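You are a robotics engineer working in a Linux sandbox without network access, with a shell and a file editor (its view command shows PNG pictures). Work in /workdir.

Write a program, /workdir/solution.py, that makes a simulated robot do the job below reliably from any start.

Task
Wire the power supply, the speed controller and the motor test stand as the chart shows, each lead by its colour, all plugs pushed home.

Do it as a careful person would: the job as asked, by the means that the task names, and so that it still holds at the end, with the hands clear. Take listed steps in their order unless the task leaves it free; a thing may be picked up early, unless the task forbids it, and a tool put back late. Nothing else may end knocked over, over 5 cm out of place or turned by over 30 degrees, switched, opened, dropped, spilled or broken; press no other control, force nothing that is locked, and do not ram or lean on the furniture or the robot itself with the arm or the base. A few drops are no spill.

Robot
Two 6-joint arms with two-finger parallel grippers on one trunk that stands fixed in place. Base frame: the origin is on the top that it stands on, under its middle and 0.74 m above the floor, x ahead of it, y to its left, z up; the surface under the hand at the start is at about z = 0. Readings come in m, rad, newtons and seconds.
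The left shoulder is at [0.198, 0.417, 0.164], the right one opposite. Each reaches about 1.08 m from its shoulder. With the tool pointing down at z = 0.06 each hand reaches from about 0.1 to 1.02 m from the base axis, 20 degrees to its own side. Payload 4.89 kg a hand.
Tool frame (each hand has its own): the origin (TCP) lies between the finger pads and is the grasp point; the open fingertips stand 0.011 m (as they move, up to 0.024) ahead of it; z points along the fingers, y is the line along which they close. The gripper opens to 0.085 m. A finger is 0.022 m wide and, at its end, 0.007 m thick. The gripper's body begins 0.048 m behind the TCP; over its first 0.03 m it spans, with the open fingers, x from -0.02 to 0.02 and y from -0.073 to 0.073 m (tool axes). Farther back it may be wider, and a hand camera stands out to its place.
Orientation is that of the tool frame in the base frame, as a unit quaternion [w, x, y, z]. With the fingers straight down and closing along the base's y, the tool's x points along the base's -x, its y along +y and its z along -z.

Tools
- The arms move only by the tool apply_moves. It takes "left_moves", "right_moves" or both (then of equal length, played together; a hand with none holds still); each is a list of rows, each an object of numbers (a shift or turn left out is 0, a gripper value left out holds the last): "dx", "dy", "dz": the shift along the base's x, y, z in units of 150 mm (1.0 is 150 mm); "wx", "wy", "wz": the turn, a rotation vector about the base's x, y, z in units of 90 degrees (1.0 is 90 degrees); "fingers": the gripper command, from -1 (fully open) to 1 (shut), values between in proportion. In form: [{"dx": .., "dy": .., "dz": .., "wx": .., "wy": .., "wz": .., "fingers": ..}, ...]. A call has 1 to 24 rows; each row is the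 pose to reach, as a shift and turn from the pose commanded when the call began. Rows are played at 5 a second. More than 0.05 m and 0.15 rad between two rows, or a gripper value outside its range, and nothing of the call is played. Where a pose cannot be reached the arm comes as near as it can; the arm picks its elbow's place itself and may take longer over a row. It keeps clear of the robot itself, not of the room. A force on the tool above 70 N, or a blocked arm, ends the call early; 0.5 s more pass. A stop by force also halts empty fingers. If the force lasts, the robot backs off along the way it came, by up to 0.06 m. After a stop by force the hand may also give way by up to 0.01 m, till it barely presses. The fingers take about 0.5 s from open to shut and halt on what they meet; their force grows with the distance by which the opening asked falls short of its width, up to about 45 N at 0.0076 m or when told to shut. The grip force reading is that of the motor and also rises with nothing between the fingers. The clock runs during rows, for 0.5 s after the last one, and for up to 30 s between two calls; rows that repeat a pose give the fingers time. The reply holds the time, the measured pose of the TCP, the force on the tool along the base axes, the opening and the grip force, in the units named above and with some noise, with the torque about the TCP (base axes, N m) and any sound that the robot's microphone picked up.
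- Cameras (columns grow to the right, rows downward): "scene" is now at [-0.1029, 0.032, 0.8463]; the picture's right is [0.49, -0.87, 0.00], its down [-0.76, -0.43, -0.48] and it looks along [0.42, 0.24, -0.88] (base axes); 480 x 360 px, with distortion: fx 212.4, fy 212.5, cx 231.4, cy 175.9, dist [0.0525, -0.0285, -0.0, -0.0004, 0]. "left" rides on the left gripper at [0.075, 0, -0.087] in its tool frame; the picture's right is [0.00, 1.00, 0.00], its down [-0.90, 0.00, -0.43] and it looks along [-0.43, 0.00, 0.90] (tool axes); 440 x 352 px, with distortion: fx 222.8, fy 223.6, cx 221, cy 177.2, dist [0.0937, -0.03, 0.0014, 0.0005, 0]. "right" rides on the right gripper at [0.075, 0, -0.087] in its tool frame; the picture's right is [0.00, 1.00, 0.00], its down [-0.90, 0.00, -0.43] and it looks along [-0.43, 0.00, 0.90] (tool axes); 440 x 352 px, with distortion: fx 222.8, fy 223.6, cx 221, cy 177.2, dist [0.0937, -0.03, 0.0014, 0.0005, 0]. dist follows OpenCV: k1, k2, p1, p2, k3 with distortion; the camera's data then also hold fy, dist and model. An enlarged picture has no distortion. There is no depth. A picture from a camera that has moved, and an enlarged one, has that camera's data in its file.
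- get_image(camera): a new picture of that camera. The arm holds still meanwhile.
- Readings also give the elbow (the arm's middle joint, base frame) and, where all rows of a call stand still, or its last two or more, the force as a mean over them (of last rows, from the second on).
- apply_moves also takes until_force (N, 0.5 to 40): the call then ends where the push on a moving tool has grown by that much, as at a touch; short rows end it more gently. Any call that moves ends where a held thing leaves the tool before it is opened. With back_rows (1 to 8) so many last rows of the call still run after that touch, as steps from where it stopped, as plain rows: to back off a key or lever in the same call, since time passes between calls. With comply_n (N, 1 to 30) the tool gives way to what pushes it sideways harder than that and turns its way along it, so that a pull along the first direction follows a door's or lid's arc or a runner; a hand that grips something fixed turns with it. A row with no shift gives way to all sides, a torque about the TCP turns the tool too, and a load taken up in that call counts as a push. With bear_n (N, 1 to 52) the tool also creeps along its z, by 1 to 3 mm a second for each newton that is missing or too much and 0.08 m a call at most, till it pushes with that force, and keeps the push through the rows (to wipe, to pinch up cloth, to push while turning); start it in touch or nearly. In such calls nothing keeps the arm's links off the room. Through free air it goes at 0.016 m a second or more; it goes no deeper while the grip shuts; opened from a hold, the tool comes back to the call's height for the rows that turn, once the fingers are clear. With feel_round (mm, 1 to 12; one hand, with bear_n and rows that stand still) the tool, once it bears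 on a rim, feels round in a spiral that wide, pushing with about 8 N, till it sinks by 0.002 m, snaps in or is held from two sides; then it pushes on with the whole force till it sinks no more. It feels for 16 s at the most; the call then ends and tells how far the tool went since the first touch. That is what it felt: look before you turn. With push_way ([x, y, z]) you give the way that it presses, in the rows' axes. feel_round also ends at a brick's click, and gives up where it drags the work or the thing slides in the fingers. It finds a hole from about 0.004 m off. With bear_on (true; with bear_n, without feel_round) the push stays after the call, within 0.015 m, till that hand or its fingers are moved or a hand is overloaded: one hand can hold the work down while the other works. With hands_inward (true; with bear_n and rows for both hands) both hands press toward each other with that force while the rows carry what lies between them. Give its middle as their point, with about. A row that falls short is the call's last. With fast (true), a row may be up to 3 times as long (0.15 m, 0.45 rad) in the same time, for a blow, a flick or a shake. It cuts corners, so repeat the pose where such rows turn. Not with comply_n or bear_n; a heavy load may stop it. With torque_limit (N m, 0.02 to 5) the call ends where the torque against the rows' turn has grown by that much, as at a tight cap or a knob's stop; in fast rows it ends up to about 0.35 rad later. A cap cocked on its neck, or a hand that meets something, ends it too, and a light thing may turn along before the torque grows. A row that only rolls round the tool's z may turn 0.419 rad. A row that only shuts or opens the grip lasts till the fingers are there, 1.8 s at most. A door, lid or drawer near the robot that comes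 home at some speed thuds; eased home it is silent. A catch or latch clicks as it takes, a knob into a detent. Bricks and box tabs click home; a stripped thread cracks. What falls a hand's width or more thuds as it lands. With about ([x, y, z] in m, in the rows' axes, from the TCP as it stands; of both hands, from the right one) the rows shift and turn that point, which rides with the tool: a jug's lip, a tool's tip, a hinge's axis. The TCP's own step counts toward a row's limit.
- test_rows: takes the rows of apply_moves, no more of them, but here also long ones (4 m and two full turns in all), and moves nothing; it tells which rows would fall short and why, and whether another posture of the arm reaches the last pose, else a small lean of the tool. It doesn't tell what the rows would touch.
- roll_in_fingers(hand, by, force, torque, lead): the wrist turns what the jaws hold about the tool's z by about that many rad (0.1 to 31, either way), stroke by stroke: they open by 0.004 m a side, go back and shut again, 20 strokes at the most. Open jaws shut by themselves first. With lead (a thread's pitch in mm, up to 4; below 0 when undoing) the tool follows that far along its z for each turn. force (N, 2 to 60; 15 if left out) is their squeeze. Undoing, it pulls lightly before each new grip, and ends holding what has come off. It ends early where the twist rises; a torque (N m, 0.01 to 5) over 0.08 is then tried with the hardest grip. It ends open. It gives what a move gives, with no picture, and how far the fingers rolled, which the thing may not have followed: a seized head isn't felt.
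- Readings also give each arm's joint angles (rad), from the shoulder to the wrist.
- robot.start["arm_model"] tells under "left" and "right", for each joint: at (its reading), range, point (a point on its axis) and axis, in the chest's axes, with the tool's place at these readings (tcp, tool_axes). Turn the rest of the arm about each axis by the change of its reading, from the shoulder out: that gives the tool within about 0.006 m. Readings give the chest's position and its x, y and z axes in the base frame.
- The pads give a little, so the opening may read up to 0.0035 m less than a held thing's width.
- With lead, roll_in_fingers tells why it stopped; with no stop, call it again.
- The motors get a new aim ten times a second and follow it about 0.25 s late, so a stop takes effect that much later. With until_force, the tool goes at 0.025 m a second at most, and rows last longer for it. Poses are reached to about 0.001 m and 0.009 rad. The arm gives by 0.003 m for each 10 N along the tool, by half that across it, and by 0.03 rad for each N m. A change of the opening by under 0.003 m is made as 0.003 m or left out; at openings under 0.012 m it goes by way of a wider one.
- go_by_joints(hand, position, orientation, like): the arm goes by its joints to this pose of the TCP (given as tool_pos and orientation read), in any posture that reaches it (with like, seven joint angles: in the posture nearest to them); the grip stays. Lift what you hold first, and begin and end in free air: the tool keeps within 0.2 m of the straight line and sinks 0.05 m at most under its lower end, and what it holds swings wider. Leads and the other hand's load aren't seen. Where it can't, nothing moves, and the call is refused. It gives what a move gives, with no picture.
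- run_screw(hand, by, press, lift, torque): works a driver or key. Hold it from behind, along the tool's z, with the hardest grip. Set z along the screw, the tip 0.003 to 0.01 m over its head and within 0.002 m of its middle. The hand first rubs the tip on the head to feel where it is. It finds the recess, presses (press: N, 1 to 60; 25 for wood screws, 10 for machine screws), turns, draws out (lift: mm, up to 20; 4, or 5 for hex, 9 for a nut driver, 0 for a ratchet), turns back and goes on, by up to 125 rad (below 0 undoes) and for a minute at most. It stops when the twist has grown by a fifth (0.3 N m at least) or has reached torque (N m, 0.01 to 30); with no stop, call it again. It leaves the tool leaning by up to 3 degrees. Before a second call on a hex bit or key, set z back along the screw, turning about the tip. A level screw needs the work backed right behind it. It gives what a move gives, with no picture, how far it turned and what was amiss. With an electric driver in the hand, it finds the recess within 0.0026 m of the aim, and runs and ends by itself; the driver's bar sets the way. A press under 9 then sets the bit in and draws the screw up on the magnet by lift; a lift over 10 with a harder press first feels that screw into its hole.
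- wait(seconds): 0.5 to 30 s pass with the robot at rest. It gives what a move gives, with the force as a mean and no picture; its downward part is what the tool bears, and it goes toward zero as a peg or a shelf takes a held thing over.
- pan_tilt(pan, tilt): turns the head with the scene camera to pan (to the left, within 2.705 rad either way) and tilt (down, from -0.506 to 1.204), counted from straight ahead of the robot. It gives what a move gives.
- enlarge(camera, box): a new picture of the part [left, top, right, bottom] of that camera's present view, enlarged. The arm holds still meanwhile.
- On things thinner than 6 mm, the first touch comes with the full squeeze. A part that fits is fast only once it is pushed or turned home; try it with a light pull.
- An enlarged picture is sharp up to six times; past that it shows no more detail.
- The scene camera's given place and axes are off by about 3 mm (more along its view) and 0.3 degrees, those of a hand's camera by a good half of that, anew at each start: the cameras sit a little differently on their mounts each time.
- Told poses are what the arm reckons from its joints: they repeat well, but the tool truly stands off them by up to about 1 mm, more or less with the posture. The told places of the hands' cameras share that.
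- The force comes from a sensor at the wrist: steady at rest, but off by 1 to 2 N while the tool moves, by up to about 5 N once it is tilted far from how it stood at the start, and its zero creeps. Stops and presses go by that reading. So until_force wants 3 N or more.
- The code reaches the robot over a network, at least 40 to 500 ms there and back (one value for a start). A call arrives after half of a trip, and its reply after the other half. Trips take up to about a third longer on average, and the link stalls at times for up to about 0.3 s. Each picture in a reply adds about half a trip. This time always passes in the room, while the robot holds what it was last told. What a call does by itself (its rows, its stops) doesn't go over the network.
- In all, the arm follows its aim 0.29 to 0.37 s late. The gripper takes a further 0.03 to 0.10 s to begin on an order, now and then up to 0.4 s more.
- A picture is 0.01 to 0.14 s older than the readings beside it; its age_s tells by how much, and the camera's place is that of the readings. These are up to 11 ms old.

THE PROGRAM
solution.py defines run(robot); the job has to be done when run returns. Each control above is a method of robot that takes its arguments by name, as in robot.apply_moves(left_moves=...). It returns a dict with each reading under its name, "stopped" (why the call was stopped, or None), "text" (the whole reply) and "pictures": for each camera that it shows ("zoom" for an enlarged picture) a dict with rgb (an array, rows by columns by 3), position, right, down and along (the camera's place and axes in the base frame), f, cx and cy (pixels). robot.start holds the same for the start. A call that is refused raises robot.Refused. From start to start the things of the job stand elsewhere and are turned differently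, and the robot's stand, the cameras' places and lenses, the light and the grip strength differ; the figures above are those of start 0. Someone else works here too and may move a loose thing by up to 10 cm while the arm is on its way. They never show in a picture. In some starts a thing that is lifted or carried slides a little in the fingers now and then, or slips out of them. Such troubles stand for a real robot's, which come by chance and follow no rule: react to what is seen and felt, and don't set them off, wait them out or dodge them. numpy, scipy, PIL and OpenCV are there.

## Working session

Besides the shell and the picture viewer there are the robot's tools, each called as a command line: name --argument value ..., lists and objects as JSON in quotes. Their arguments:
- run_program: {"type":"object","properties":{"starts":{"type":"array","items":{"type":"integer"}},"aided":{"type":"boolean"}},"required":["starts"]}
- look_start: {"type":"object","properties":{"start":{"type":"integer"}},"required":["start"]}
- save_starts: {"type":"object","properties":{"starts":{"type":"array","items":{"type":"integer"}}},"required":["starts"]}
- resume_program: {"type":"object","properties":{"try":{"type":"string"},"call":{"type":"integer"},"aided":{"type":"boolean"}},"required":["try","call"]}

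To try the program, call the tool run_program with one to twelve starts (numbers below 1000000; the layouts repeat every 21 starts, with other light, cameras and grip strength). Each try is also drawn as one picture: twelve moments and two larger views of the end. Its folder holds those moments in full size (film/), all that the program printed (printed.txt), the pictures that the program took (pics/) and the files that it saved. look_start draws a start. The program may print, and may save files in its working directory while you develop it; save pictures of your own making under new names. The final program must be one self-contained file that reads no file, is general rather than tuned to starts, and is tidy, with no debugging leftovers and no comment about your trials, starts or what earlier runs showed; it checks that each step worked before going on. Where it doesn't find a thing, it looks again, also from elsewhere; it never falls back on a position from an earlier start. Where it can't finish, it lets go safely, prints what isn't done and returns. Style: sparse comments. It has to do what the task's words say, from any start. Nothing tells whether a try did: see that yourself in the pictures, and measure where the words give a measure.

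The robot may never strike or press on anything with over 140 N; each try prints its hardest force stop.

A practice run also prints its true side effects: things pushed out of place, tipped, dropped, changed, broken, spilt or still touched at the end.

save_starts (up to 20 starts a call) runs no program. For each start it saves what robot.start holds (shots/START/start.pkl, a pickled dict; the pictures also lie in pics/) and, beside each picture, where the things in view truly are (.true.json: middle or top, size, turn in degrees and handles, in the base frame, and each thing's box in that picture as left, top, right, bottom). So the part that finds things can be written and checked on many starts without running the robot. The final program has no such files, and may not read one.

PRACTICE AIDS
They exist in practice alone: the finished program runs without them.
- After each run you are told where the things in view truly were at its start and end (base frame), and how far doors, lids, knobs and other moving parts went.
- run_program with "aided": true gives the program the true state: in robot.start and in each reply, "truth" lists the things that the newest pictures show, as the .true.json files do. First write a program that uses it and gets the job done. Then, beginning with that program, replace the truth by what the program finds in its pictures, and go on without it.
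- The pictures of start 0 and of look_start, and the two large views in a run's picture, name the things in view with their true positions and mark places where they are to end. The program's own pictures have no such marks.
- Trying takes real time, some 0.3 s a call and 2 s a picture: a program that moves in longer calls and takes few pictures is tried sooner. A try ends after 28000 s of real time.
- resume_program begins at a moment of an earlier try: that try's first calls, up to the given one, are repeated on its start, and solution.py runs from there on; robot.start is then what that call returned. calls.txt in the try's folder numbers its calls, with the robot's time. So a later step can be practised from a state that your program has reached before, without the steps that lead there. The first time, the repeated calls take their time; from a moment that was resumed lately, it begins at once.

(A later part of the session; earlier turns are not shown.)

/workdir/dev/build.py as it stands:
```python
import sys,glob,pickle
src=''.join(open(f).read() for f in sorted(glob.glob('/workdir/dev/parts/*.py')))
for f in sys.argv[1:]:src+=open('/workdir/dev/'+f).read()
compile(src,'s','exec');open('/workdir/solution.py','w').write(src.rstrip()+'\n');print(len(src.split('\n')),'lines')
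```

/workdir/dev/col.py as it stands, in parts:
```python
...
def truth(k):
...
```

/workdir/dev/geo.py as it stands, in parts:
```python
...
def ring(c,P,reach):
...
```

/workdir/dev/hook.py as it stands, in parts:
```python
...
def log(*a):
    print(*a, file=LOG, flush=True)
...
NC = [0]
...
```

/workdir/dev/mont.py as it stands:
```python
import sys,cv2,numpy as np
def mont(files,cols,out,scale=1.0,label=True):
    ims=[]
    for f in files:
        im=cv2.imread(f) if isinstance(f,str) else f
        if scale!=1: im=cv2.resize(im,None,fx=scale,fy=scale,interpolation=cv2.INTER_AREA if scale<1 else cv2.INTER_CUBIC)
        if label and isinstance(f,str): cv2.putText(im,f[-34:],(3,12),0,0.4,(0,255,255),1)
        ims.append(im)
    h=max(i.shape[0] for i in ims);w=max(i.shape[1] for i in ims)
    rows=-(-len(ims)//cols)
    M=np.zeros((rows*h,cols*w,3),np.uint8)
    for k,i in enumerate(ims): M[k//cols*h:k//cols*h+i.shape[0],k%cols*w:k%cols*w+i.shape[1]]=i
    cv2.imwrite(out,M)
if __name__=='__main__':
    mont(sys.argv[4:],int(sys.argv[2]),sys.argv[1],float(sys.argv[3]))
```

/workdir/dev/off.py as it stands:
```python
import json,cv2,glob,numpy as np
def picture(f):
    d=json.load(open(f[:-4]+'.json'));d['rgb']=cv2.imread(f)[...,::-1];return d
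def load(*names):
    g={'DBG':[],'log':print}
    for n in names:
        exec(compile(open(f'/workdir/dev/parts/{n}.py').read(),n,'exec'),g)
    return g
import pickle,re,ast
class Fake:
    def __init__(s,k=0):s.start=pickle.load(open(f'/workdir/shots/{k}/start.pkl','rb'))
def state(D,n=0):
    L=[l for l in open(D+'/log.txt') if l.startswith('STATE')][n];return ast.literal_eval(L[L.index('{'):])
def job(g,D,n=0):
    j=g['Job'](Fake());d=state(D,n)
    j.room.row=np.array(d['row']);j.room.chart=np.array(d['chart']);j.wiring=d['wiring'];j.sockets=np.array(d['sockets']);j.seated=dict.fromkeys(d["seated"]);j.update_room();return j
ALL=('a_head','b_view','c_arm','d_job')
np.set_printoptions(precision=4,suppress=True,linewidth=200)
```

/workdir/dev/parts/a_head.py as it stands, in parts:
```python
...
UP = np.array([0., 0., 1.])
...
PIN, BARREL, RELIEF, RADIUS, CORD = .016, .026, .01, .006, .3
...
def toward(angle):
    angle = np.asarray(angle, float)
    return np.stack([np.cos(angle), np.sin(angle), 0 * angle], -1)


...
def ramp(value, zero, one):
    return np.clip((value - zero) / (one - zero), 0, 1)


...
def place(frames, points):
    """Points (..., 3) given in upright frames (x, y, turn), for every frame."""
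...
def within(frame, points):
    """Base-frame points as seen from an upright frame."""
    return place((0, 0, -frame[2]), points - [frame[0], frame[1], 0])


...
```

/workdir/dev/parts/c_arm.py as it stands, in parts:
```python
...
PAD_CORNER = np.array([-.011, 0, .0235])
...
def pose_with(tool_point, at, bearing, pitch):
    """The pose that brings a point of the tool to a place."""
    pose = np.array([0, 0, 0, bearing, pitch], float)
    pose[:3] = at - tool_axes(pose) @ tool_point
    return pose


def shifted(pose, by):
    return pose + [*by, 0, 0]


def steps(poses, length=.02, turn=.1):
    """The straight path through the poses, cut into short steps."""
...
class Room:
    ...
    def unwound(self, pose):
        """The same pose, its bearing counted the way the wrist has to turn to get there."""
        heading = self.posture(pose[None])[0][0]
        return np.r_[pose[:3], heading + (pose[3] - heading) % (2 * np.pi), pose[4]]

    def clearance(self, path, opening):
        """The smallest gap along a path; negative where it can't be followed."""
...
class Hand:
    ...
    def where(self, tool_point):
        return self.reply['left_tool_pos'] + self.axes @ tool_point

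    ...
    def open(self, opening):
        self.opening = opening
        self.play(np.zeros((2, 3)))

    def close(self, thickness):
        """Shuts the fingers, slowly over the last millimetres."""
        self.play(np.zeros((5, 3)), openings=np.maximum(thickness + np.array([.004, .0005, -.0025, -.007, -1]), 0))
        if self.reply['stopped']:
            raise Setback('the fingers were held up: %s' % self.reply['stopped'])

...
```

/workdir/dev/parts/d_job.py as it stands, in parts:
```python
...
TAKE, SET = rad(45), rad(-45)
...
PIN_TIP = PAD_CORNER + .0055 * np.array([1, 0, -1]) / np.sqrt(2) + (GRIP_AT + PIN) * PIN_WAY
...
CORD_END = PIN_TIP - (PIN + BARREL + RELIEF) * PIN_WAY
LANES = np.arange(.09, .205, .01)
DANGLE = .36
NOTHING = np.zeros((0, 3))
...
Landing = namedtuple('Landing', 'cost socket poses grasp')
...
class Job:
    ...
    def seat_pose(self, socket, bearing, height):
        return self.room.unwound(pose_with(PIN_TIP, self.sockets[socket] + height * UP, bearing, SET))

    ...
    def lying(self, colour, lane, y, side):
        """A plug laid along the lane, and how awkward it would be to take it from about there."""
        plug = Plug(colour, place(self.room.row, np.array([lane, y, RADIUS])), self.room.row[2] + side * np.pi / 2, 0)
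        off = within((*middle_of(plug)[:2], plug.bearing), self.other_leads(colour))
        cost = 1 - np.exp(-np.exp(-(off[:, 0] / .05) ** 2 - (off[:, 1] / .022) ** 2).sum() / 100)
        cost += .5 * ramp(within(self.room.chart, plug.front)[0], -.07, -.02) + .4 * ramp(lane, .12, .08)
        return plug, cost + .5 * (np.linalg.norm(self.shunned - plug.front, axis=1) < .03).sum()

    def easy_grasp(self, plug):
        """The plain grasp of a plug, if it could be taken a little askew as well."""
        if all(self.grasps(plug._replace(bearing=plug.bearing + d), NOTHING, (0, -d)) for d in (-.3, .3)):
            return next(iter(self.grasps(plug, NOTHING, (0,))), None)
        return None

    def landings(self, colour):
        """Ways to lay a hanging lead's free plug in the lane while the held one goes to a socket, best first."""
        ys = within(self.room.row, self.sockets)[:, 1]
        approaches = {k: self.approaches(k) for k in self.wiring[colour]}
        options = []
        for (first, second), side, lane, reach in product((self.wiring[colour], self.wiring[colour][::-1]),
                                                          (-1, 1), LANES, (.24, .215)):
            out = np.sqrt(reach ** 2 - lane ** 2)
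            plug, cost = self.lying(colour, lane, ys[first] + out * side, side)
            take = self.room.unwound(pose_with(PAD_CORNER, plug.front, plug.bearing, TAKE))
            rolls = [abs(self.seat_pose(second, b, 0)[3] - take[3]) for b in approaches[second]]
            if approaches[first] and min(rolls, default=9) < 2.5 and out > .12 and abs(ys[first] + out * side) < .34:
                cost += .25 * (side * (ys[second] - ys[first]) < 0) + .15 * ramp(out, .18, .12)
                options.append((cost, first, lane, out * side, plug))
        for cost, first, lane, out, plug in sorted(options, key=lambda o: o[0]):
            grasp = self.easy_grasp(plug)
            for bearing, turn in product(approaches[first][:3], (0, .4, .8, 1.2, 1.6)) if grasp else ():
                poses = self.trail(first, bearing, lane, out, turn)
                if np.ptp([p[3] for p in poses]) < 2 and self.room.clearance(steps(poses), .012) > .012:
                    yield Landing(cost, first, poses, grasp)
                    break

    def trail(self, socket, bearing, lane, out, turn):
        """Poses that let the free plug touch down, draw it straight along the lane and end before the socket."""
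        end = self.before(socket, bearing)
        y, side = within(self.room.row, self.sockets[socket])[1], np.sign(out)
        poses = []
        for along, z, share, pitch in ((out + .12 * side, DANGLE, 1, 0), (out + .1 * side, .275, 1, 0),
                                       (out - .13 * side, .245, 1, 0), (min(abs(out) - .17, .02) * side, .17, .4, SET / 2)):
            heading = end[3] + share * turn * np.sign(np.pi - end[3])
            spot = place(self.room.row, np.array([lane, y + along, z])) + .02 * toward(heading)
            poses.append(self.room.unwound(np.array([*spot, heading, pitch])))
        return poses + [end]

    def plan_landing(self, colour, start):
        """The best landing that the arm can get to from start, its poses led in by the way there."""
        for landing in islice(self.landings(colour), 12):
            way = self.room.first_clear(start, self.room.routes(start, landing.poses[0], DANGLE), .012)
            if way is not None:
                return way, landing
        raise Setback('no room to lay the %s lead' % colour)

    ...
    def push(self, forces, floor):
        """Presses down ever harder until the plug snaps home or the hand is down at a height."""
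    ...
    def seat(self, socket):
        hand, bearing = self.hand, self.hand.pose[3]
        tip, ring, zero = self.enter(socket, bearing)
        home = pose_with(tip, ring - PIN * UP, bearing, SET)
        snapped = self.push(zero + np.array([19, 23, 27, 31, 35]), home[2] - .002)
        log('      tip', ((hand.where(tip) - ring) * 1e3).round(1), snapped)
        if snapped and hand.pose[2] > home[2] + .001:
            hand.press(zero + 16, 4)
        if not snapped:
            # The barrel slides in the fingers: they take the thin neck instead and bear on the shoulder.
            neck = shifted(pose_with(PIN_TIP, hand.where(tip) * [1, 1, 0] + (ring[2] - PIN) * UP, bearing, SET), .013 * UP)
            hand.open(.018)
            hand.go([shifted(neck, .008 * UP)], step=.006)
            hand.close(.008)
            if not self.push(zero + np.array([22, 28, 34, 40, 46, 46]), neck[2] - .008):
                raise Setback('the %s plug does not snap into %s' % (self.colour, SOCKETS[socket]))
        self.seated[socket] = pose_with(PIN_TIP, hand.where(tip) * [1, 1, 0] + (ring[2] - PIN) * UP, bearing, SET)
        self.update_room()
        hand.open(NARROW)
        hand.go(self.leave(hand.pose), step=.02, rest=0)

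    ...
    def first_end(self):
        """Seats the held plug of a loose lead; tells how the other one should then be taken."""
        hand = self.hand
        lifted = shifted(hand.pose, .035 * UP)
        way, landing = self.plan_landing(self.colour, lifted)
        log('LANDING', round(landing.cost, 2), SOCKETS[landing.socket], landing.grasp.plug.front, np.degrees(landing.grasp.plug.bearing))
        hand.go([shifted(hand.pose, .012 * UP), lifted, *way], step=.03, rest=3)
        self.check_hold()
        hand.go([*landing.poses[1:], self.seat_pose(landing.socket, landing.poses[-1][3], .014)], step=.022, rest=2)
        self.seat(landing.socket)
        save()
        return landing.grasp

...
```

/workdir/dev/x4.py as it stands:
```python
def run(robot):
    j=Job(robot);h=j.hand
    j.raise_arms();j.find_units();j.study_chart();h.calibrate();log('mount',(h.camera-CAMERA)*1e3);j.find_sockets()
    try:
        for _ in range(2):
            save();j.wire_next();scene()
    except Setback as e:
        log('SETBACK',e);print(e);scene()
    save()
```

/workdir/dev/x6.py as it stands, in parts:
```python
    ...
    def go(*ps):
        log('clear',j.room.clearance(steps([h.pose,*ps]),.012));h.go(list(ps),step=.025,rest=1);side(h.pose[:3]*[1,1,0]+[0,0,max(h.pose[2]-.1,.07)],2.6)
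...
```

View /tmp/m.png

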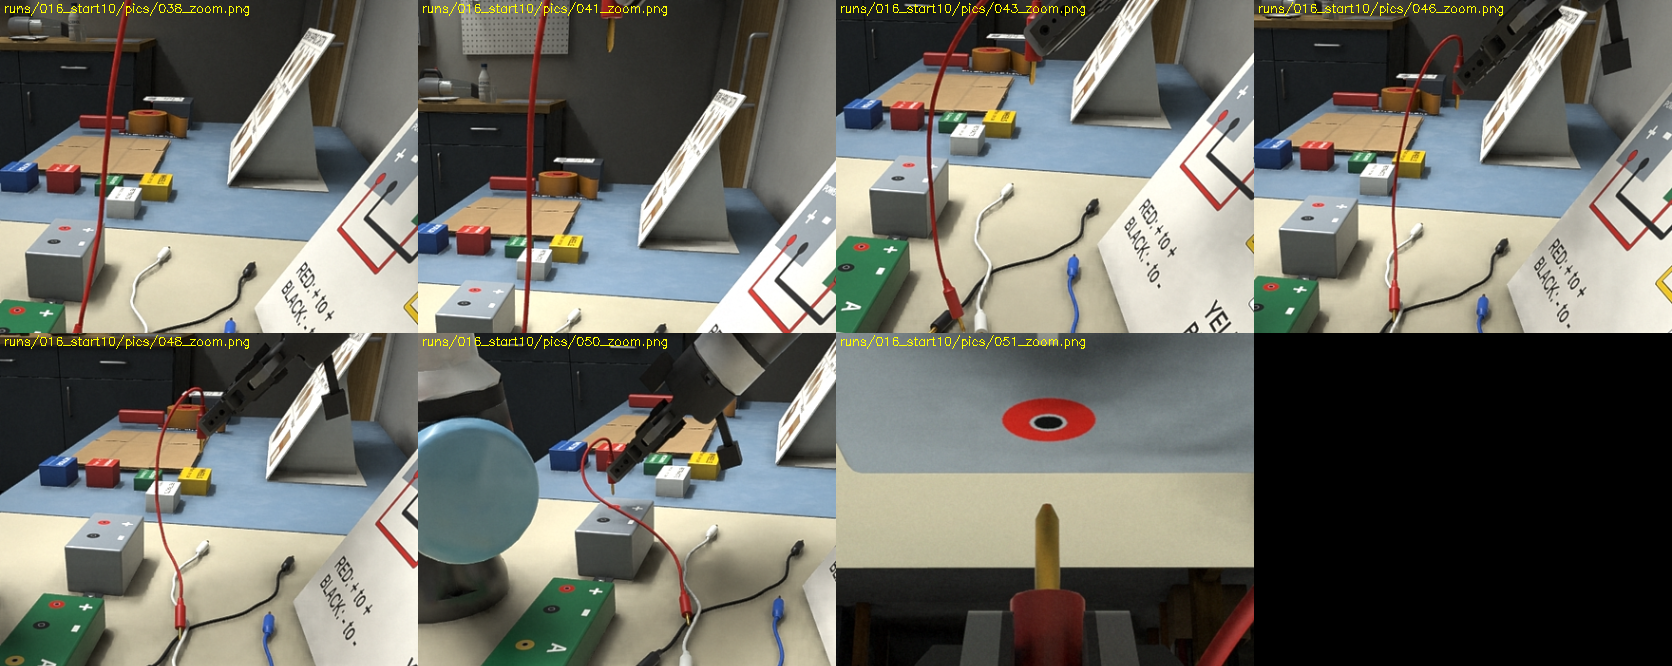

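```bash
cd /workdir/dev && python3 - <<'EOF'
s=open('parts/d_job.py').read()
def cut(a,b,new):
    global s
    i=s.index(a);j=s.index(b,i) if b else len(s);s=s[:i]+new+s[j:]
cut("    def landings(","    def plan_landing",'''    def landings(self, colour):
        """Ways to lay a hanging lead's free plug in the lane while the held one goes to a socket, best first."""
        ys = within(self.room.row, self.sockets)[:, 1]
        approaches = {k: self.approaches(k) for k in self.wiring[colour]}
        options = []
        for (first, second), side, lane, reach in product((self.wiring[colour], self.wiring[colour][::-1]),
                                                          (-1, 1), LANES, (.21, .19)):
            out = np.sqrt(reach ** 2 - lane ** 2)
            plug, cost = self.lying(colour, lane, ys[first] + out * side, side)
            take = self.room.unwound(pose_with(PAD_CORNER, plug.front, plug.bearing, TAKE))
            rolls = [abs(self.seat_pose(second, b, 0)[3] - take[3]) for b in approaches[second]]
            if min(rolls, default=9) < 2.5 and abs(ys[first] + out * side) < .34:
                for bearing in approaches[first][:4]:
                    # With the free plug right behind the hand, the cord would lie across the socket.
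                    aside = np.arctan2(out, lane) - side * (bearing - self.room.row[2])
                    extra = .6 * ramp(aside, .75, .3) + .15 * (side * (ys[second] - ys[first]) < 0)
                    extra += .5 * abs(bearing - self.room.row[2]) + .1 * (reach < .2)
                    options.append((cost + extra, first, bearing, lane, out * side, plug))
        for cost, first, bearing, lane, out, plug in sorted(options, key=lambda o: o[0]):
            grasp = self.easy_grasp(plug)
            for turn in (0, .4, .8, 1.2, 1.6) if grasp else ():
                poses = self.trail(first, bearing, lane, out, turn)
                if np.ptp([p[3] for p in poses]) < 2 and self.room.clearance(steps(poses), .012) > .005:
                    yield Landing(cost, first, poses, grasp)
                    break

    def trail(self, socket, bearing, lane, out, turn):
        """Poses that let the free plug touch down, draw it straight along the lane and end over the socket.

        The cord hangs behind the hand, so the last stretch is oblique and leaves it beside the socket.
        """
        hover = self.seat_pose(socket, bearing, .014)
        y, side = within(self.room.row, self.sockets[socket])[1], np.sign(out)
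        heading = hover[3] + turn * np.sign(np.pi - hover[3])
        poses = [pose_with(CORD_END, place(self.room.row, np.array([lane, y + out + along * side, z]))
                           + HANG * toward(heading), heading, 0)
                 for along, z in ((.09, DANGLE), (.07, .28), (-.16, .245))]
        near = shifted(hover, HANG * toward(bearing) + .028 * toward(bearing + side * np.pi / 2) + .035 * UP)
        return [self.room.unwound(p) for p in (*poses, near, shifted(hover, .008 * UP), hover)]

''')
s=s.replace("LANES = np.arange(.09, .205, .01)\nDANGLE = .36","LANES = np.arange(.09, .185, .01)\nDANGLE, HANG = .36, .052")
s=s.replace("""        hand.go([*landing.poses[1:], self.seat_pose(landing.socket, landing.poses[-1][3], .014)], step=.022, rest=2)
""","""        truth()
        hand.go(landing.poses[1:3], step=.025, rest=0)
        truth()
        hand.go(landing.poses[3:], step=.022, rest=2)
""")
s=s.replace("""            neck = shifted(pose_with(PIN_TIP, hand.where(tip) * [1, 1, 0] + (ring[2] - PIN) * UP, bearing, SET), .013 * UP)
            hand.open(.018)
            hand.go([shifted(neck, .008 * UP)], step=.006)
            hand.close(.008)
            if not self.push(zero + np.array([22, 28, 34, 40, 46, 46]), neck[2] - .008):""","""            neck = shifted(pose_with(PIN_TIP, hand.where(tip) * [1, 1, 0] + (ring[2] - PIN) * UP, bearing, SET), .016 * UP)
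            hand.open(.018)
            hand.go([shifted(neck, .007 * UP)], step=.006)
            hand.close(.008)
            if not self.push(zero + np.array([22, 28, 34, 40, 46, 46]), neck[2] - .008):""")
open('parts/d_job.py','w').write(s)
open('hook.py','a').write('''def truth(cam='left'):
    r = JOB.robot.get_image(camera=cam); NC[0] += 1
    log('%3d truth' % NC[0], [(np.round(t['middle'], 3).tolist(), t.get('turn')) for t in r.get('truth', []) if JOB.colour + ' banana' in str(t)])
''')
EOF
head -c 900 ../shots/0/pics/000_scene.true.json; python3 t_plan.py 0 7 10 12 8 4 2>&1 | cut -c1-190
```

```text
{"time_s": 0.0, "things": [{"name": "red test lead", "centre": [0.369, 0.22, 0.005], "corners": [[0.274, 0.292, 0.011], [0.392, 0.085, 0.006], [0.396, 0.093, 0.005], [0.356, 0.294, 0.007]], "top_z": 0.011, "box": [222, 161, 274, 177]}, {"name": "red banana plug", "centre": [0.25, 0.292, 0.009], "size": [0.012, 0.012, 0.052], "yaw": 25.0, "tilt": 86, "foot_top_z": [0.002, 0.017], "box": [216, 176, 223, 185]}, {"name": "red banana plug", "centre": [0.386, 0.062, 0.006], "size": [0.012, 0.012, 0.052], "yaw": -14.0, "tilt": 90, "foot_top_z": [-0.001, 0.013], "box": [274, 176, 284, 184]}, {"name": "black test lead", "centre": [0.33, 0.615, 0.003], "corners": [[0.327, 0.465, 0.006], [0.327, 0.465, 0.006], [0.334, 0.765, 0.006], [0.334, 0.765, 0.006]], "top_z": 0.006}, {"name": "black banana plug", "centre": [0.334, 0.789, 0.006], "size": [0.012, 0.012, 0.052], "yaw": 0.0, "tilt": 90, "foot_top== start 0 row 0.44 chart [0.48 0.49 0.  ]
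red    grasp 0.00 way 3 | supply +     b 360 land 0.36 [0.13 0.13]  -90 turn  360 | 2nd 0.17 b 360 back 0.08 z 0.15 0.26 0.4s
black  grasp 0.08 way 3 | supply -     b 360 land 0.13 [0.11 0.06]  -90 turn  360 | 2nd 0.00 b 360 back 0.08 z 0.15 0.26 0.4s
blue   grasp 0.00 way 3 | B            b 360 land 0.16 [0.13 0.11]   90 turn  360 | 2nd 0.00 b   0 back 0.08 z 0.15 0.24 0.3s
white  grasp 0.00 way 3 | C            b 350 land 0.24 [0.17 0.02]   90 turn  350 | 2nd 0.00 b  30 back 0.08 z 0.15 0.19 0.3s
yellow grasp 0.05 way 3 | A            b 360 land 0.15 [0.13 0.15]   90 turn  360 | 2nd 0.00 b   0 back 0.06 z 0.15 0.14 0.3s
== start 10 row 0.29 chart [0.5  0.3  0.14]
red    grasp 0.00 way 3 | controller + b 360 land 0.29 [ 0.13 -0.06]  -90 turn  314 | 2nd 0.00 b 360 back 0.08 z 0.15 0.23 0.4s
black  grasp 0.07 way 3 | supply -     b 370 land 0.12 [0.17 0.12]  -90 turn  347 | 2nd 0.00 b 350 back 0.06 z 0.15 0.27 0.4s
blue   grasp 0.00 way 3 | U            b   0 land 0.00 [ 0.15 -0.08]   90 turn   23 | 2nd 0.00 b  10 back 0.06 z 0.15 0.24 0.4s
white  grasp 0.04 way 3 | C            b   0 land 0.16 [0.12 0.07]   90 turn   46 | 2nd 0.00 b  30 back 0.08 z 0.15 0.19 0.3s
yellow grasp 0.36 way 3 | V            b   0 land 0.00 [ 0.13 -0.11]   90 turn   23 | 2nd 0.00 b  30 back 0.00 z 0.15 0.14 0.4s
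== start 12 row 0.14 chart [0.5  0.16 0.05]
blue   grasp 0.17 way 3 | U            b   0 land 0.02 [ 0.15 -0.08]   90 turn    0 | 2nd 0.00 b   0 back 0.08 z 0.15 0.24 0.4s
black  grasp 0.40 way 3 | controller - b   0 land 0.16 [ 0.15 -0.09]  -90 turn    0 | 2nd 0.00 b 360 back 0.04 z 0.15 0.24 0.4s
white  grasp 0.00 way 3 | C            b   0 land 0.15 [0.15 0.05]   90 turn   23 | 2nd 0.00 b  30 back 0.04 z 0.15 0.21 0.5s
yellow grasp 0.00 way 3 | V            b   0 land 0.00 [ 0.12 -0.1 ]   90 turn    0 | 2nd 0.00 b   0 back 0.06 z 0.15 0.14 0.4s
red    grasp 0.40 way 3 | controller + b  10 land 0.24 [ 0.13 -0.06]  -90 turn   10 | 2nd 0.00 b 360 back 0.04 z 0.15 0.24 0.4s
== start 4 row 0.44 chart [ 0.45  0.35 -0.08]
black  grasp 0.00 way 3 | supply -     b 360 land 0.25 [0.11 0.06]  -90 turn  360 | 2nd 0.00 b 360 back 0.08 z 0.15 0.26 0.5s
red    grasp 0.45 way 3 | supply +     b 360 land 0.34 [0.12 0.12]  -90 turn  360 | 2nd 0.35 b 360 back 0.08 z 0.15 0.26 0.5s
blue   grasp 0.00 way 3 | B            b 350 land 0.44 [0.17 0.07]   90 turn  350 | 2nd 0.00 b   0 back 0.08 z 0.15 0.24 0.4s
white  grasp 0.00 way 3 | C            b 350 land 0.24 [0.16 0.04]   90 turn  350 | 2nd 0.00 b  30 back 0.08 z 0.15 0.19 0.3s
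yellow grasp 0.00 way 3 | A            b 360 land 0.15 [0.13 0.15]   90 turn  360 | 2nd 0.00 b   0 back 0.06 z 0.15 0.14 0.3s
== start 7 row 0.24 chart [0.46 0.3  0.09]
red    grasp 0.00 way 3 | supply +     b 360 land 0.11 [0.13 0.13]  -90 turn  337 | 2nd 0.00 b 350 back 0.06 z 0.15 0.26 0.5s
black  grasp 0.27 way 3 | supply -     b 360 land 0.07 [0.13 0.08]  -90 turn  337 | 2nd 0.00 b 330 back 0.08 z 0.15 0.26 0.4s
blue   grasp 0.00 way 3 | U            b   0 land 0.02 [ 0.14 -0.07]   90 turn   23 | 2nd 0.00 b   0 back 0.08 z 0.15 0.24 0.4s
white  grasp 0.28 way 3 | C            b   0 land 0.15 [0.15 0.05]   90 turn   46 | 2nd 0.00 b  30 back 0.08 z 0.15 0.19 0.3s
yellow grasp 0.19 way 3 | V            b   0 land 0.00 [ 0.13 -0.11]   90 turn    0 | 2nd 0.00 b  10 back 0.06 z 0.15 0.14 0.3s
== start 8 row 0.04 chart [0.51 0.11 0.09]
red    grasp 0.00 way 3 | controller + b   0 land 0.44 [ 0.14 -0.03]  -90 turn    0 | 2nd 0.00 b 350 back 0.06 z 0.15 0.24 0.4s
blue   grasp 0.85 way 3 | B            b   0 land 0.17 [0.15 0.09]   90 turn    0 | 2nd 0.00 b   0 back 0.02 z 0.15 0.24 0.6s
white  grasp 0.07 way 3 | C            b   0 land 0.15 [0.14 0.06]   90 turn    0 | 2nd 0.00 b  30 back 0.02 z 0.15 0.21 0.5s
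yellow grasp 0.00 way 3 | V            b   0 land 0.00 [ 0.13 -0.11]   90 turn    0 | 2nd 0.00 b  20 back 0.06 z 0.15 0.14 1.0s
black  grasp NONE pinch [0.29 0.2  0.02 1.61 0.  ] way 3 | controller - b   0 land 0.00 [0.13 0.22]   90 turn   23 | 2nd 0.00 b  30 back 0.00 z 0.15 0.24 0.5s
```

```bash
cd /workdir/dev && python3 - <<'EOF'
s=open('hook.py').read();s=s[:s.index('def truth(')]+'''def truth(cam='left'):
    r = JOB.robot.get_image(camera=cam); NC[0] += 1; T = r.get('truth') or []
    if isinstance(T, dict): T = T.get('things', T.get(cam, []))
    log('%3d truth' % NC[0], [(t.get('centre'), t.get('yaw'), t.get('tilt')) for t in T if JOB.colour + ' banana' in str(t)])
'''
open('hook.py','w').write(s)
EOF
python3 build.py hook.py x4.py
```

```text
1171 lines
```

run_program --starts '[5,7,10,12]' --aided true

```text
start 5: the program ran to its end; ended at 89 s after 45 calls; force stops 0; side effects: red lead b is still touched; picture: runs/017_start5/film.png
truly, at the start (base frame, m): red test lead middle [0.377, 0.148, 0.003]; red banana plug middle [0.374, 0.321, 0.006], turned 2.0 degrees; red banana plug middle [0.38, -0.026, 0.006], turned 4.0 degrees; black test lead middle [0.287, 0.639, 0.003]; black banana plug middle [0.273, 0.813, 0.006], turned 6.0 degrees; black banana plug middle [0.301, 0.466, 0.006], turned 7.0 degrees; yellow test lead middle [0.324, 0.197, 0.003]; yellow banana plug middle [0.311, 0.37, 0.006], turned 5.0 degrees; yellow banana plug middle [0.337, 0.023, 0.006], turned 180.0 degrees; blue test lead middle [0.399, 0.372, 0.003]; blue banana plug middle [0.399, 0.547, 0.006], turned 2.0 degrees; blue banana plug middle [0.4, 0.199, 0.006], turned 2.0 degrees; white test lead middle [0.405, 0.595, 0.003];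 white banana plug middle [0.437, 0.766, 0.006], turned -9.0 degrees; white banana plug middle [0.374, 0.424, 0.006], turned -8.0 degrees; retract box middle [0.255, 1.005, 0.016], turned -90.0 degrees
truly, at the end (base frame, m): red test lead middle [0.237, 0.709, 0.072]; red banana plug middle [0.322, 0.609, 0.008], turned -127.0 degrees; red banana plug middle [0.225, 0.73, 0.073], turned 8.0 degrees; black test lead middle [0.287, 0.639, 0.003]; black banana plug middle [0.273, 0.813, 0.006], turned 6.0 degrees; black banana plug middle [0.301, 0.466, 0.006], turned 7.0 degrees; yellow test lead middle [0.324, 0.197, 0.003]; yellow banana plug middle [0.311, 0.37, 0.006], turned 5.0 degrees; yellow banana plug middle [0.337, 0.023, 0.006], turned 180.0 degrees; blue test lead middle [0.399, 0.372, 0.003]; blue banana plug middle [0.399, 0.547, 0.006], turned 2.0 degrees; blue banana plug middle [0.4, 0.199, 0.006], turned 2.0 degrees; white test lead middle [0.405, 0.595, 0.003]; white banana plug middle [0.437, 0.766, 0.006], turned -9.0 degrees; white banana plug middle [0.374, 0.424, 0.006], turned -8.0 degrees; retract box middle [0.255, 1.005, 0.016], turned -90.0 degrees
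the red plug does not snap into supply +

start 7: the program ran to its end; ended at 78 s after 45 calls; force stops 0; side effects: red lead b is still touched; picture: runs/017_start7/film.png
truly, at the start (base frame, m): red test lead middle [0.373, -0.017, 0.003]; red banana plug middle [0.37, 0.157, 0.006], turned 2.0 degrees; red banana plug middle [0.376, -0.191, 0.006], turned 4.0 degrees; black test lead middle [0.308, 0.459, 0.003]; black banana plug middle [0.321, 0.627, 0.006], turned 9.0 degrees; black banana plug middle [0.303, 0.292, 0.006], turned -174.0 degrees; yellow test lead middle [0.321, -0.067, 0.003]; yellow banana plug middle [0.305, 0.107, 0.006], turned 6.0 degrees; yellow banana plug middle [0.338, -0.24, 0.006], turned -179.0 degrees; blue test lead middle [0.404, 0.203, 0.003]; blue banana plug middle [0.392, 0.376, 0.006], turned 6.0 degrees; blue banana plug middle [0.417, 0.029, 0.006], turned 6.0 degrees; white test lead middle [0.313, 0.389, 0.004]; white banana plug middle [0.329, 0.216, 0.006], turned -174.0 degrees; wiring chart middle [0.551, 0.311, 0.133], turned -85.0 degrees
truly, at the end (base frame, m): red test lead middle [0.241, 0.508, 0.071]; red banana plug middle [0.329, 0.406, 0.008], turned -122.0 degrees; red banana plug middle [0.225, 0.531, 0.073], turned -6.0 degrees; black test lead middle [0.308, 0.459, 0.003]; black banana plug middle [0.322, 0.627, 0.006], turned 9.0 degrees; black banana plug middle [0.303, 0.291, 0.006], turned 109.0 degrees; yellow test lead middle [0.321, -0.067, 0.003]; yellow banana plug middle [0.305, 0.107, 0.006], turned 6.0 degrees; yellow banana plug middle [0.338, -0.24, 0.006], turned -179.0 degrees; blue test lead middle [0.404, 0.203, 0.003]; blue banana plug middle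 [0.392, 0.376, 0.006], turned 6.0 degrees; blue banana plug middle [0.417, 0.029, 0.006], turned 6.0 degrees; white test lead middle [0.313, 0.389, 0.004]; white banana plug middle [0.329, 0.216, 0.006], turned -176.0 degrees; retract box middle [0.255, 0.805, 0.016], turned -90.0 degrees; wiring chart middle [0.551, 0.311, 0.133], turned -85.0 degrees
the red plug does not snap into supply +

start 10: the program ran to its end; ended at 75 s after 41 calls; force stops 0; side effects: none; picture: runs/017_start10/film.png
truly, at the start (base frame, m): red test lead middle [0.449, 0.034, 0.003]; red banana plug middle [0.429, 0.206, 0.006], turned 8.0 degrees; red banana plug middle [0.469, -0.139, 0.006], turned 10.0 degrees; black test lead middle [0.4, 0.467, 0.003]; black banana plug middle [0.467, 0.624, 0.006], turned -13.0 degrees; black banana plug middle [0.326, 0.313, 0.006], turned 8.0 degrees; yellow test lead middle [0.32, 0.056, 0.003]; yellow banana plug middle [0.316, 0.23, 0.006], turned 2.0 degrees; yellow banana plug middle [0.323, -0.118, 0.006], turned 177.0 degrees; blue test lead middle [0.434, 0.276, 0.003]; blue banana plug middle [0.444, 0.45, 0.006], turned -1.0 degrees; blue banana plug middle [0.424, 0.103, 0.006], turned 4.0 degrees; white test lead middle [0.34, 0.487, 0.005]; white banana plug middle [0.348, 0.658, 0.006], turned 170.0 degrees; white banana plug middle [0.363, 0.314, 0.006], turned 9.0 degrees; wiring chart middle [0.595, 0.314, 0.133], turned -82.0 degrees
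truly, at the end (base frame, m): red test lead middle [0.237, 0.343, 0.052]; red banana plug middle [0.343, 0.241, 0.008], turned -3.0 degrees; red banana plug middle [0.225, 0.39, 0.046], turned -7.0 degrees; black test lead middle [0.4, 0.467, 0.003]; black banana plug middle [0.467, 0.624, 0.006], turned -13.0 degrees; black banana plug middle [0.326, 0.313, 0.006], turned 8.0 degrees; yellow test lead middle [0.32, 0.056, 0.003]; yellow banana plug middle [0.316, 0.23, 0.006], turned 2.0 degrees; yellow banana plug middle [0.323, -0.118, 0.006], turned 177.0 degrees; blue test lead middle [0.434, 0.276, 0.003]; blue banana plug middle [0.444, 0.45, 0.006], turned 0.0 degrees; blue banana plug middle [0.424, 0.103, 0.006], turned 169.0 degrees; white test lead middle [0.34, 0.487, 0.005]; white banana plug middle [0.363, 0.314, 0.006], turned 9.0 degrees; wiring chart middle [0.595, 0.314, 0.133], turned -82.0 degrees
no room to take the red plug

start 12: the program ran to its end; ended at 121 s after 53 calls; force stops 0; side effects: red lead a is still touched; picture: runs/017_start12/film.png
truly, at the start (base frame, m): red test lead middle [0.491, -0.002, 0.003]; red banana plug middle [0.464, 0.17, 0.006], turned 10.0 degrees; red banana plug middle [0.518, -0.174, 0.006], turned 12.0 degrees; black test lead middle [0.307, 0.366, 0.003]; black banana plug middle [0.318, 0.193, 0.006], turned 6.0 degrees; yellow test lead middle [0.366, -0.123, 0.003]; yellow banana plug middle [0.326, 0.046, 0.006], turned 14.0 degrees; yellow banana plug middle [0.405, -0.293, 0.006], turned -171.0 degrees; blue test lead middle [0.401, 0.231, 0.003]; blue banana plug middle [0.4, 0.405, 0.006], turned 2.0 degrees; blue banana plug middle [0.402, 0.057, 0.006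], turned 2.0 degrees; white test lead middle [0.377, 0.367, 0.003]; white banana plug middle [0.361, 0.194, 0.006], turned -3.0 degrees; wiring chart middle [0.598, 0.161, 0.133], turned -87.0 degrees
truly, at the end (base frame, m): red test lead middle [0.222, 0.189, 0.061]; red banana plug middle [0.345, 0.122, 0.038], turned -62.0 degrees; red banana plug middle [0.225, 0.24, 0.046], turned 11.0 degrees; black test lead middle [0.307, 0.366, 0.003]; black banana plug middle [0.297, 0.54, 0.006], turned 5.0 degrees; black banana plug middle [0.318, 0.193, 0.006], turned 6.0 degrees; yellow test lead middle [0.366, -0.123, 0.003]; yellow banana plug middle [0.326, 0.046, 0.006], turned 14.0 degrees; yellow banana plug middle [0.405, -0.293, 0.006], turned -171.0 degrees; blue test lead middle [0.401, 0.231, 0.003]; blue banana plug middle [0.4, 0.405, 0.006], turned 2.0 degrees; blue banana plug middle [0.402, 0.057, 0.006], turned 2.0 degrees; white test lead middle [0.377, 0.367, 0.003]; white banana plug middle [0.394, 0.541, 0.006], turned -4.0 degrees; white banana plug middle [0.361, 0.194, 0.006], turned -3.0 degrees; wiring chart middle [0.598, 0.161, 0.133], turned -87.0 degrees
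no clear way for the arm
```

```bash
cd /workdir && for k in 5 7 10 12; do echo == $k; grep -v STATE runs/017_start$k/log.txt | sed -n '/LANDING/,$p;/mount/p' | cut -c1-170; done; F=""; for k in 5 7 10 12; do F="$F $(ls runs/017_start$k/pics/*.png | tail -4)"; done; python3 dev/mont.py /tmp/m.png 4 .9 $F
```

```text
== 5
mount [0.9403 1.2514 4.2363]
LANDING 0.04 supply + [0.3444 0.559  0.006 ] -89.7961091695574
 26 first_end<wire_next mv18 21s t51.6 p[0.3871 0.0821 0.3615] 288/37 j6 2.21 F[ 1.2 -0.8 -1.6] T[-0.05  0.05 -0.04] w0.0119 g36  
 27 first_end<wire_next mv17 17s t55.8 p[0.4143 0.4695 0.3683] 360/-0 j6 2.62 F[-0.1  0.  -1.2] T[ 0.01 -0.03  0.  ] w0.0119 g36  
 28 truth [([0.34, 0.459, 0.07], 9.0, 2), ([0.415, 0.469, 0.342], 5.0, 45)]
 29 first_end<wire_next mv14 18s t59.8 p[0.4139 0.7192 0.2537] 360/-0 j6 2.15 F[ 0.  -0.2 -0.4] T[ 0.03 -0.01 -0.01] w0.0119 g36  
 30 truth [([0.331, 0.612, 0.013], 10.0, 64), ([0.414, 0.719, 0.227], 5.0, 45)]
 31 first_end<wire_next mv14 17s t63.7 p[0.2422 0.731  0.1195] 361/-45 j6 2.30 F[-0.4  0.9  0.2] T[-0.05 -0.05  0.05] w0.0119 g36  
 32 sight<enter enlarge 2s 
      held [1.1 0.3 0.  1.5] 0.82 ring [ 0.  -0.7 -0.5] 0.71
 33 enter<seat mv4 7s t66.0 p[0.2433 0.7308 0.1089] 361/-45 j6 2.31 F[-0.6  1.3  0.5] T[-0.1  -0.11  0.09] w0.0119 g36  
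 34 enter<seat mv5 8s t67.8 p[0.2431 0.7309 0.1009] 361/-45 j6 2.31 F[-1.1  0.5  4.1] T[-0.08 -0.02  0.06] w0.0119 g36  
      tip [ 0.3  0.2 -5. ] depth 0.0
 35 push<seat mv6 10s t69.9 p[0.2436 0.7309 0.0935] 360/-46 j6 2.32 F[-3.3 -2.6 15.1] T[-0.11  0.22  0.04] w0.0119 g36  
 36 push<seat mv6 7s t71.9 p[0.2439 0.7313 0.0926] 360/-46 j6 2.32 F[-1.5 -3.7 23. ] T[-0.24  0.36  0.12] w0.0119 g37  
 37 push<seat mv6 7s t73.9 p[0.244  0.7312 0.092 ] 360/-46 j6 2.32 F[-2.4 -4.8 26.6] T[-0.11  0.37  0.07] w0.0119 g37  
 38 push<seat mv6 8s t76.0 p[0.2441 0.7312 0.0893] 360/-46 j6 2.32 F[-1.3 -5.1 28. ] T[-0.12  0.47  0.02] w0.0119 g36  
 39 push<seat mv6 12s t78.0 p[0.2442 0.731  0.0876] 360/-46 j6 2.32 F[-2.2 -5.3 33.5] T[-0.27  0.54  0.11] w0.0119 g38  
      tip [  0.5   0.1 -17.9] False
 40 seat<first_end mv2 16s t80.3 p[0.2442 0.7309 0.0879] 360/-46 j6 2.32 F[-0.8  0.9  0.8] T[-0.06 -0.13  0.06] w0.0176 g0  
 41 seat<first_end mv5 7s t82.1 p[0.242  0.7303 0.1015] 361/-44 j6 2.29 F[-0.4  0.3 -0.4] T[ 0.    0.01 -0.02] w0.0176 g0  
 42 seat<first_end mv5 10s t84.3 p[0.2421 0.7303 0.1015] 361/-44 j6 2.29 F[-0.6  0.1 -0.1] T[ 0.02  0.   -0.04] w0.0119 g26  
 43 push<seat mv6 8s t86.3 p[0.2426 0.7312 0.0995] 361/-45 j6 2.31 F[-1.  -0.4 21.6] T[-0.11  0.26  0.06] w0.0119 g26  
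 44 push<seat mv6 12s t88.3 p[0.2428 0.731  0.0936] 361/-45 j6 2.31 F[-1.4 -1.6 19.9] T[-0.08  0.31 -0.01] w0.0119 g26  
SETBACK the red plug does not snap into supply +
 45 scene
== 7
mount [-0.4444 -2.047   0.8879]
LANDING 0.17 supply + [0.355  0.3636 0.006 ] -90.04798888429153
 26 first_end<wire_next mv17 17s t44.1 p[ 0.381  -0.1174  0.3597] 280/39 j6 2.52 F[ 2.7 -0.4  0.8] T[ 0.17  0.29 -0.19] w0.0120 g28  
 27 first_end<wire_next mv17 17s t48.1 p[0.4197 0.2463 0.3686] 337/0 j6 2.85 F[ 0.1 -0.3 -0.2] T[ 0.05 -0.01  0.01] w0.0120 g29  
 28 truth [([0.329, 0.24, 0.072], -5.0, 8), ([0.42, 0.246, 0.341], -24.0, 45)]
 29 first_end<wire_next mv14 17s t51.7 p[0.4197 0.4965 0.2543] 337/0 j6 2.16 F[ 0.1 -0.2  0.2] T[ 0.03 -0.01  0.01] w0.0120 g29  
 30 truth [([0.331, 0.404, 0.013], 0.0, 64), ([0.42, 0.497, 0.227], -24.0, 45)]
 31 first_end<wire_next mv15 24s t55.5 p[0.2438 0.5285 0.1195] 360/-45 j6 2.64 F[ 0.4  0.6 -1.1] T[-0.09  0.12  0.04] w0.0120 g29  
 32 sight<enter enlarge 2s 
      held [-0.4  0.1  0.   0.4] 0.86 ring [-0.   1.2  0.7] 0.71
 33 enter<seat mv4 14s t57.4 p[0.2437 0.5307 0.1085] 360/-45 j6 2.63 F[ 0.5  1.  -0.9] T[-0.13  0.09  0.08] w0.0120 g29  
 34 enter<seat mv5 10s t59.0 p[0.2439 0.5305 0.0996] 360/-45 j6 2.63 F[0.1 0.2 2.9] T[-0.13  0.22  0.07] w0.0120 g29  
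      tip [-0.   0.4 -6. ] depth 0.0
 35 push<seat mv6 10s t60.9 p[0.2443 0.5305 0.0929] 360/-46 j6 2.64 F[-0.6 -1.  11. ] T[-0.18  0.5   0.09] w0.0120 g29  
 36 push<seat mv6 8s t62.8 p[0.2446 0.5307 0.092 ] 360/-46 j6 2.64 F[-0.3 -2.7 20.7] T[-0.25  0.58  0.1 ] w0.0120 g29  
 37 push<seat mv6 9s t64.7 p[0.2449 0.5306 0.0889] 360/-46 j6 2.64 F[-0.1  0.2 22.1] T[-0.26  0.58  0.16] w0.0120 g29  
 38 push<seat mv6 11s t66.5 p[0.2449 0.5306 0.0875] 360/-46 j6 2.64 F[-1.3 -2.9 28.9] T[-0.36  0.66  0.21] w0.0120 g29  
      tip [  0.2   0.3 -17.8] False
 39 seat<first_end mv2 11s t68.7 p[0.2449 0.5306 0.0878] 360/-46 j6 2.64 F[ 0.7  1.3 -1.4] T[-0.16  0.18  0.1 ] w0.0175 g0  
 40 seat<first_end mv6 6s t70.5 p[0.2433 0.53   0.105 ] 360/-44 j6 2.63 F[ 0.8  0.9 -2.1] T[-0.14  0.26  0.06] w0.0175 g0  
 41 seat<first_end mv5 5s t72.4 p[0.2433 0.53   0.105 ] 360/-44 j6 2.63 F[ 1.   1.  -2.3] T[-0.13  0.34  0.05] w0.0112 g22  
 42 push<seat mv6 6s t74.3 p[0.2444 0.5308 0.1034] 360/-45 j6 2.64 F[-0.5 -0.5 23.2] T[-0.18  0.58  0.1 ] w0.0115 g22  
 43 push<seat mv6 7s t76.2 p[0.2446 0.5312 0.0996] 360/-45 j6 2.64 F[ 0.   0.2 19.5] T[-0.19  0.46  0.17] w0.0120 g25  
 44 push<seat mv6 10s t78.0 p[0.2448 0.5309 0.091 ] 360/-45 j6 2.63 F[ 0.  -1.3 19. ] T[-0.18  0.55  0.09] w0.0120 g25  
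SETBACK the red plug does not snap into supply +
 45 scene
== 10
mount [-0.3778 -1.2111  1.6889]
LANDING 0.26 controller + [0.3644 0.2329 0.006 ] -89.9880175412716
 26 first_end<wire_next mv14 17s t46.3 p[ 0.4319 -0.1212  0.3054] 277/45 j6 2.41 F[ 1.2 -0.6 -0.6] T[-0.03  0.12 -0.1 ] w0.0120 g36  
 27 first_end<wire_next mv14 15s t50.0 p[0.413  0.0928 0.3688] 314/0 j6 2.81 F[-0.2 -0.4 -0.2] T[ 0.06 -0.04  0.  ] w0.0120 g36  
 28 truth [([0.364, 0.127, 0.069], -32.0, 2), ([0.413, 0.093, 0.342], -46.0, 46)]
 29 first_end<wire_next mv14 15s t53.9 p[0.4134 0.3424 0.2531] 314/0 j6 2.17 F[-0.4 -0.6 -0.3] T[ 0.07 -0.07  0.01] w0.0120 g36  
 30 truth [([0.356, 0.231, 0.013], -5.0, 62), ([0.413, 0.343, 0.226], -55.0, 48)]
 31 first_end<wire_next mv17 19s t58.4 p[0.243  0.3893 0.0953] 360/-45 j6 2.93 F[-0.3  1.  -0.8] T[-0.11  0.02  0.11] w0.0120 g36  
 32 sight<enter enlarge 2s 
      held [ 0.6 -1.3 -3.8 -2.3] 0.87 ring [-0.   0.3  0.3] 0.71
 33 enter<seat mv4 7s t60.6 p[0.2432 0.3889 0.0833] 360/-45 j6 2.93 F[-0.3  0.5 -0.7] T[-0.06  0.    0.07] w0.0120 g36  
 34 enter<seat mv5 8s t62.5 p[0.2435 0.3893 0.076 ] 360/-45 j6 2.93 F[-0.6  1.1  2.1] T[-0.07  0.1   0.08] w0.0120 g36  
      tip [-0.   0.8 -5.1] depth 0.0
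 35 push<seat mv6 11s t64.5 p[0.2446 0.3896 0.0688] 360/-46 j6 2.93 F[ 0.3  2.  10.6] T[-0.06  0.31  0.07] w0.0120 g36  
 36 push<seat mv6 9s t66.5 p[0.2451 0.3898 0.0646] 360/-46 j6 2.93 F[-0.7  2.5 21.6] T[-0.08  0.51  0.1 ] w0.0120 g36  heard: snap
      tip [  0.9   1.4 -16.3] True
 37 seat<first_end mv2 5s t68.3 p[0.2452 0.3899 0.0646] 360/-46 j6 2.93 F[-0.3  0.8 -1.1] T[-0.08  0.06  0.09] w0.0236 g0  
 38 seat<first_end mv5 3s t70.2 p[0.2933 0.3883 0.109 ] 360/-45 j6 2.96 F[-0.5  0.4 -1.6] T[-0.05  0.07  0.04] w0.0236 g0  
 39 take<second_end mv19 10s t74.8 p[0.3645 0.2927 0.135 ] 270/45 j6 0.82 F[ 1.  -0.4 -0.6] T[-0.06  0.09 -0.09] w0.0852 g0  
 40 look_close<take enlarge 1s 
      close [0.3505 0.2319 0.006 ] 318.0 1.8 off [-0.0138 -0.001 ] []
SETBACK no room to take the red plug
 41 scene
== 12
mount [-1.5981 -0.3478  0.4367]
LANDING 0.34 controller + [0.3645 0.0831 0.006 ] -90.09544644673389
 28 first_end<wire_next mv20 23s t54.5 p[ 0.4251 -0.1385  0.3606] 249/40 j6 1.80 F[ 0.3  1.4 -1. ] T[-0.27  0.07  0.02] w0.0120 g29  
 29 first_end<wire_next mv20 21s t59.4 p[ 0.4245 -0.0626  0.3648] 122/19 j6 -0.26 F[-0.4 -0.8  0.7] T[ 0.08 -0.09 -0.02] w0.0120 g29  
 30 first_end<wire_next mv19 20s t64.2 p[0.4331 0.0054 0.3684] 10/0 j6 -2.37 F[-0.2  0.   0.3] T[-0.03 -0.03  0.  ] w0.0120 g30  
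 31 truth [([0.371, -0.029, 0.069], 27.0, 2), ([0.432, 0.006, 0.342], 10.0, 45)]
 32 first_end<wire_next mv14 18s t68.6 p[0.4337 0.2552 0.2541] 10/-0 j6 -2.89 F[-0.2 -0.4  0.5] T[ 0.07 -0.04 -0.01] w0.0120 g30  
 33 truth [([0.354, 0.124, 0.013], 18.0, 63), ([0.433, 0.255, 0.227], 10.0, 45)]
 34 first_end<wire_next mv15 18s t73.0 p[0.2447 0.2431 0.095 ] 10/-45 j6 -3.00 F[-0.5  2.3  0.5] T[-0.23 -0.11  0.23] w0.0120 g30  
 35 sight<enter enlarge 2s 
      held [-1.2 -0.7 -1.  -1.1] 0.88 ring [ 0.1 -0.4  1.5] 0.71
 36 enter<seat mv4 7s t75.5 p[0.2442 0.2415 0.0826] 10/-45 j6 -2.99 F[-0.2  2.1  0.5] T[-0.24 -0.09  0.21] w0.0120 g29  
 37 enter<seat mv5 8s t77.4 p[0.2443 0.2421 0.0767] 10/-45 j6 -2.99 F[0.6 4.4 2.1] T[-0.11  0.02  0.12] w0.0120 g30  
      tip [-0.   0.2 -3.9] depth 0.0
 38 push<seat mv6 9s t79.6 p[0.2447 0.2424 0.0696] 10/-45 j6 -2.99 F[ 1.6  4.2 13.1] T[-0.06  0.1   0.06] w0.0120 g30  
 39 push<seat mv6 8s t81.8 p[0.2449 0.2425 0.0681] 10/-46 j6 -2.99 F[ 0.   4.6 21. ] T[-0.12  0.23  0.09] w0.0120 g30  
 40 push<seat mv6 8s t84.0 p[0.2447 0.2429 0.0633] 10/-46 j6 -2.99 F[-0.7  5.5 22.6] T[-0.09  0.27  0.06] w0.0120 g30  heard: snap
      tip [ -0.3   1.  -17. ] True
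 41 seat<first_end mv2 5s t86.4 p[0.2447 0.2429 0.0632] 10/-46 j6 -2.99 F[-0.2  1.3  1.3] T[-0.14 -0.16  0.14] w0.0237 g0  
 42 seat<first_end mv5 4s t88.3 p[0.2928 0.2505 0.1073] 10/-45 j6 -3.01 F[-0.5  1.3  0. ] T[-0.17 -0.07  0.11] w0.0237 g0  
 43 take<second_end mv20 11s t93.3 p[0.3288 0.1963 0.1213] 140/0 j6 -0.40 F[-0.3  0.5  0.8] T[-0.08 -0.04  0.  ] w0.0848 g0  
 44 take<second_end mv20 10s t98.3 p[0.3643 0.1428 0.1356] 270/45 j6 1.44 F[ 0.2  0.9 -1.3] T[-0.24  0.04 -0.02] w0.0848 g0  
 45 look_close<take enlarge 1s 
      close [0.3481 0.1091 0.006 ] 322.0 1.8 off [-0.0164  0.026 ] [0.72]
 46 take<second_end mv24 14s t104.6 p[0.4253 0.1328 0.1989] 125/45 j6 -0.30 F[-0.7 -0.1  1.4] T[-0.09 -0.18 -0.04] w0.0848 g0  
 47 take<second_end mv23 12s t110.1 p[0.2936 0.1254 0.1357] -4/45 j6 -2.52 F[-0.1 -1.1  0.1] T[0.13 0.01 0.18] w0.0848 g0  
 48 look_close<take enlarge 2s 
      close [0.3487 0.1095 0.006 ] 318.0 1.77 off [0.0005 0.0004] [0.76]
 49 close_on<take mv3 4s t112.2 p[0.3241 0.124  0.0594] -8/45 j6 -2.68 F[-0.2 -1.8 -0.4] T[ 0.17 -0.06  0.24] w0.0301 g0  
 50 close_on<take mv5 5s t114.2 p[0.3251 0.1245 0.0251] -8/45 j6 -2.68 F[ 0.1 -1.  -0.4] T[ 0.1  -0.04  0.18] w0.0301 g0  
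 51 close_on<take mv5 12s t116.8 p[0.3249 0.1245 0.0254] -8/45 j6 -2.68 F[ 0.3 -1.3  0.1] T[0.13 0.03 0.19] w0.0120 g33  
 52 second_end<wire_next mv2 8s t118.2 p[0.3252 0.1244 0.0548] -8/45 j6 -2.68 F[ 0.2 -0.9 -1.5] T[ 0.08 -0.11  0.14] w0.0120 g33  
SETBACK no clear way for the arm
 53 scene
```

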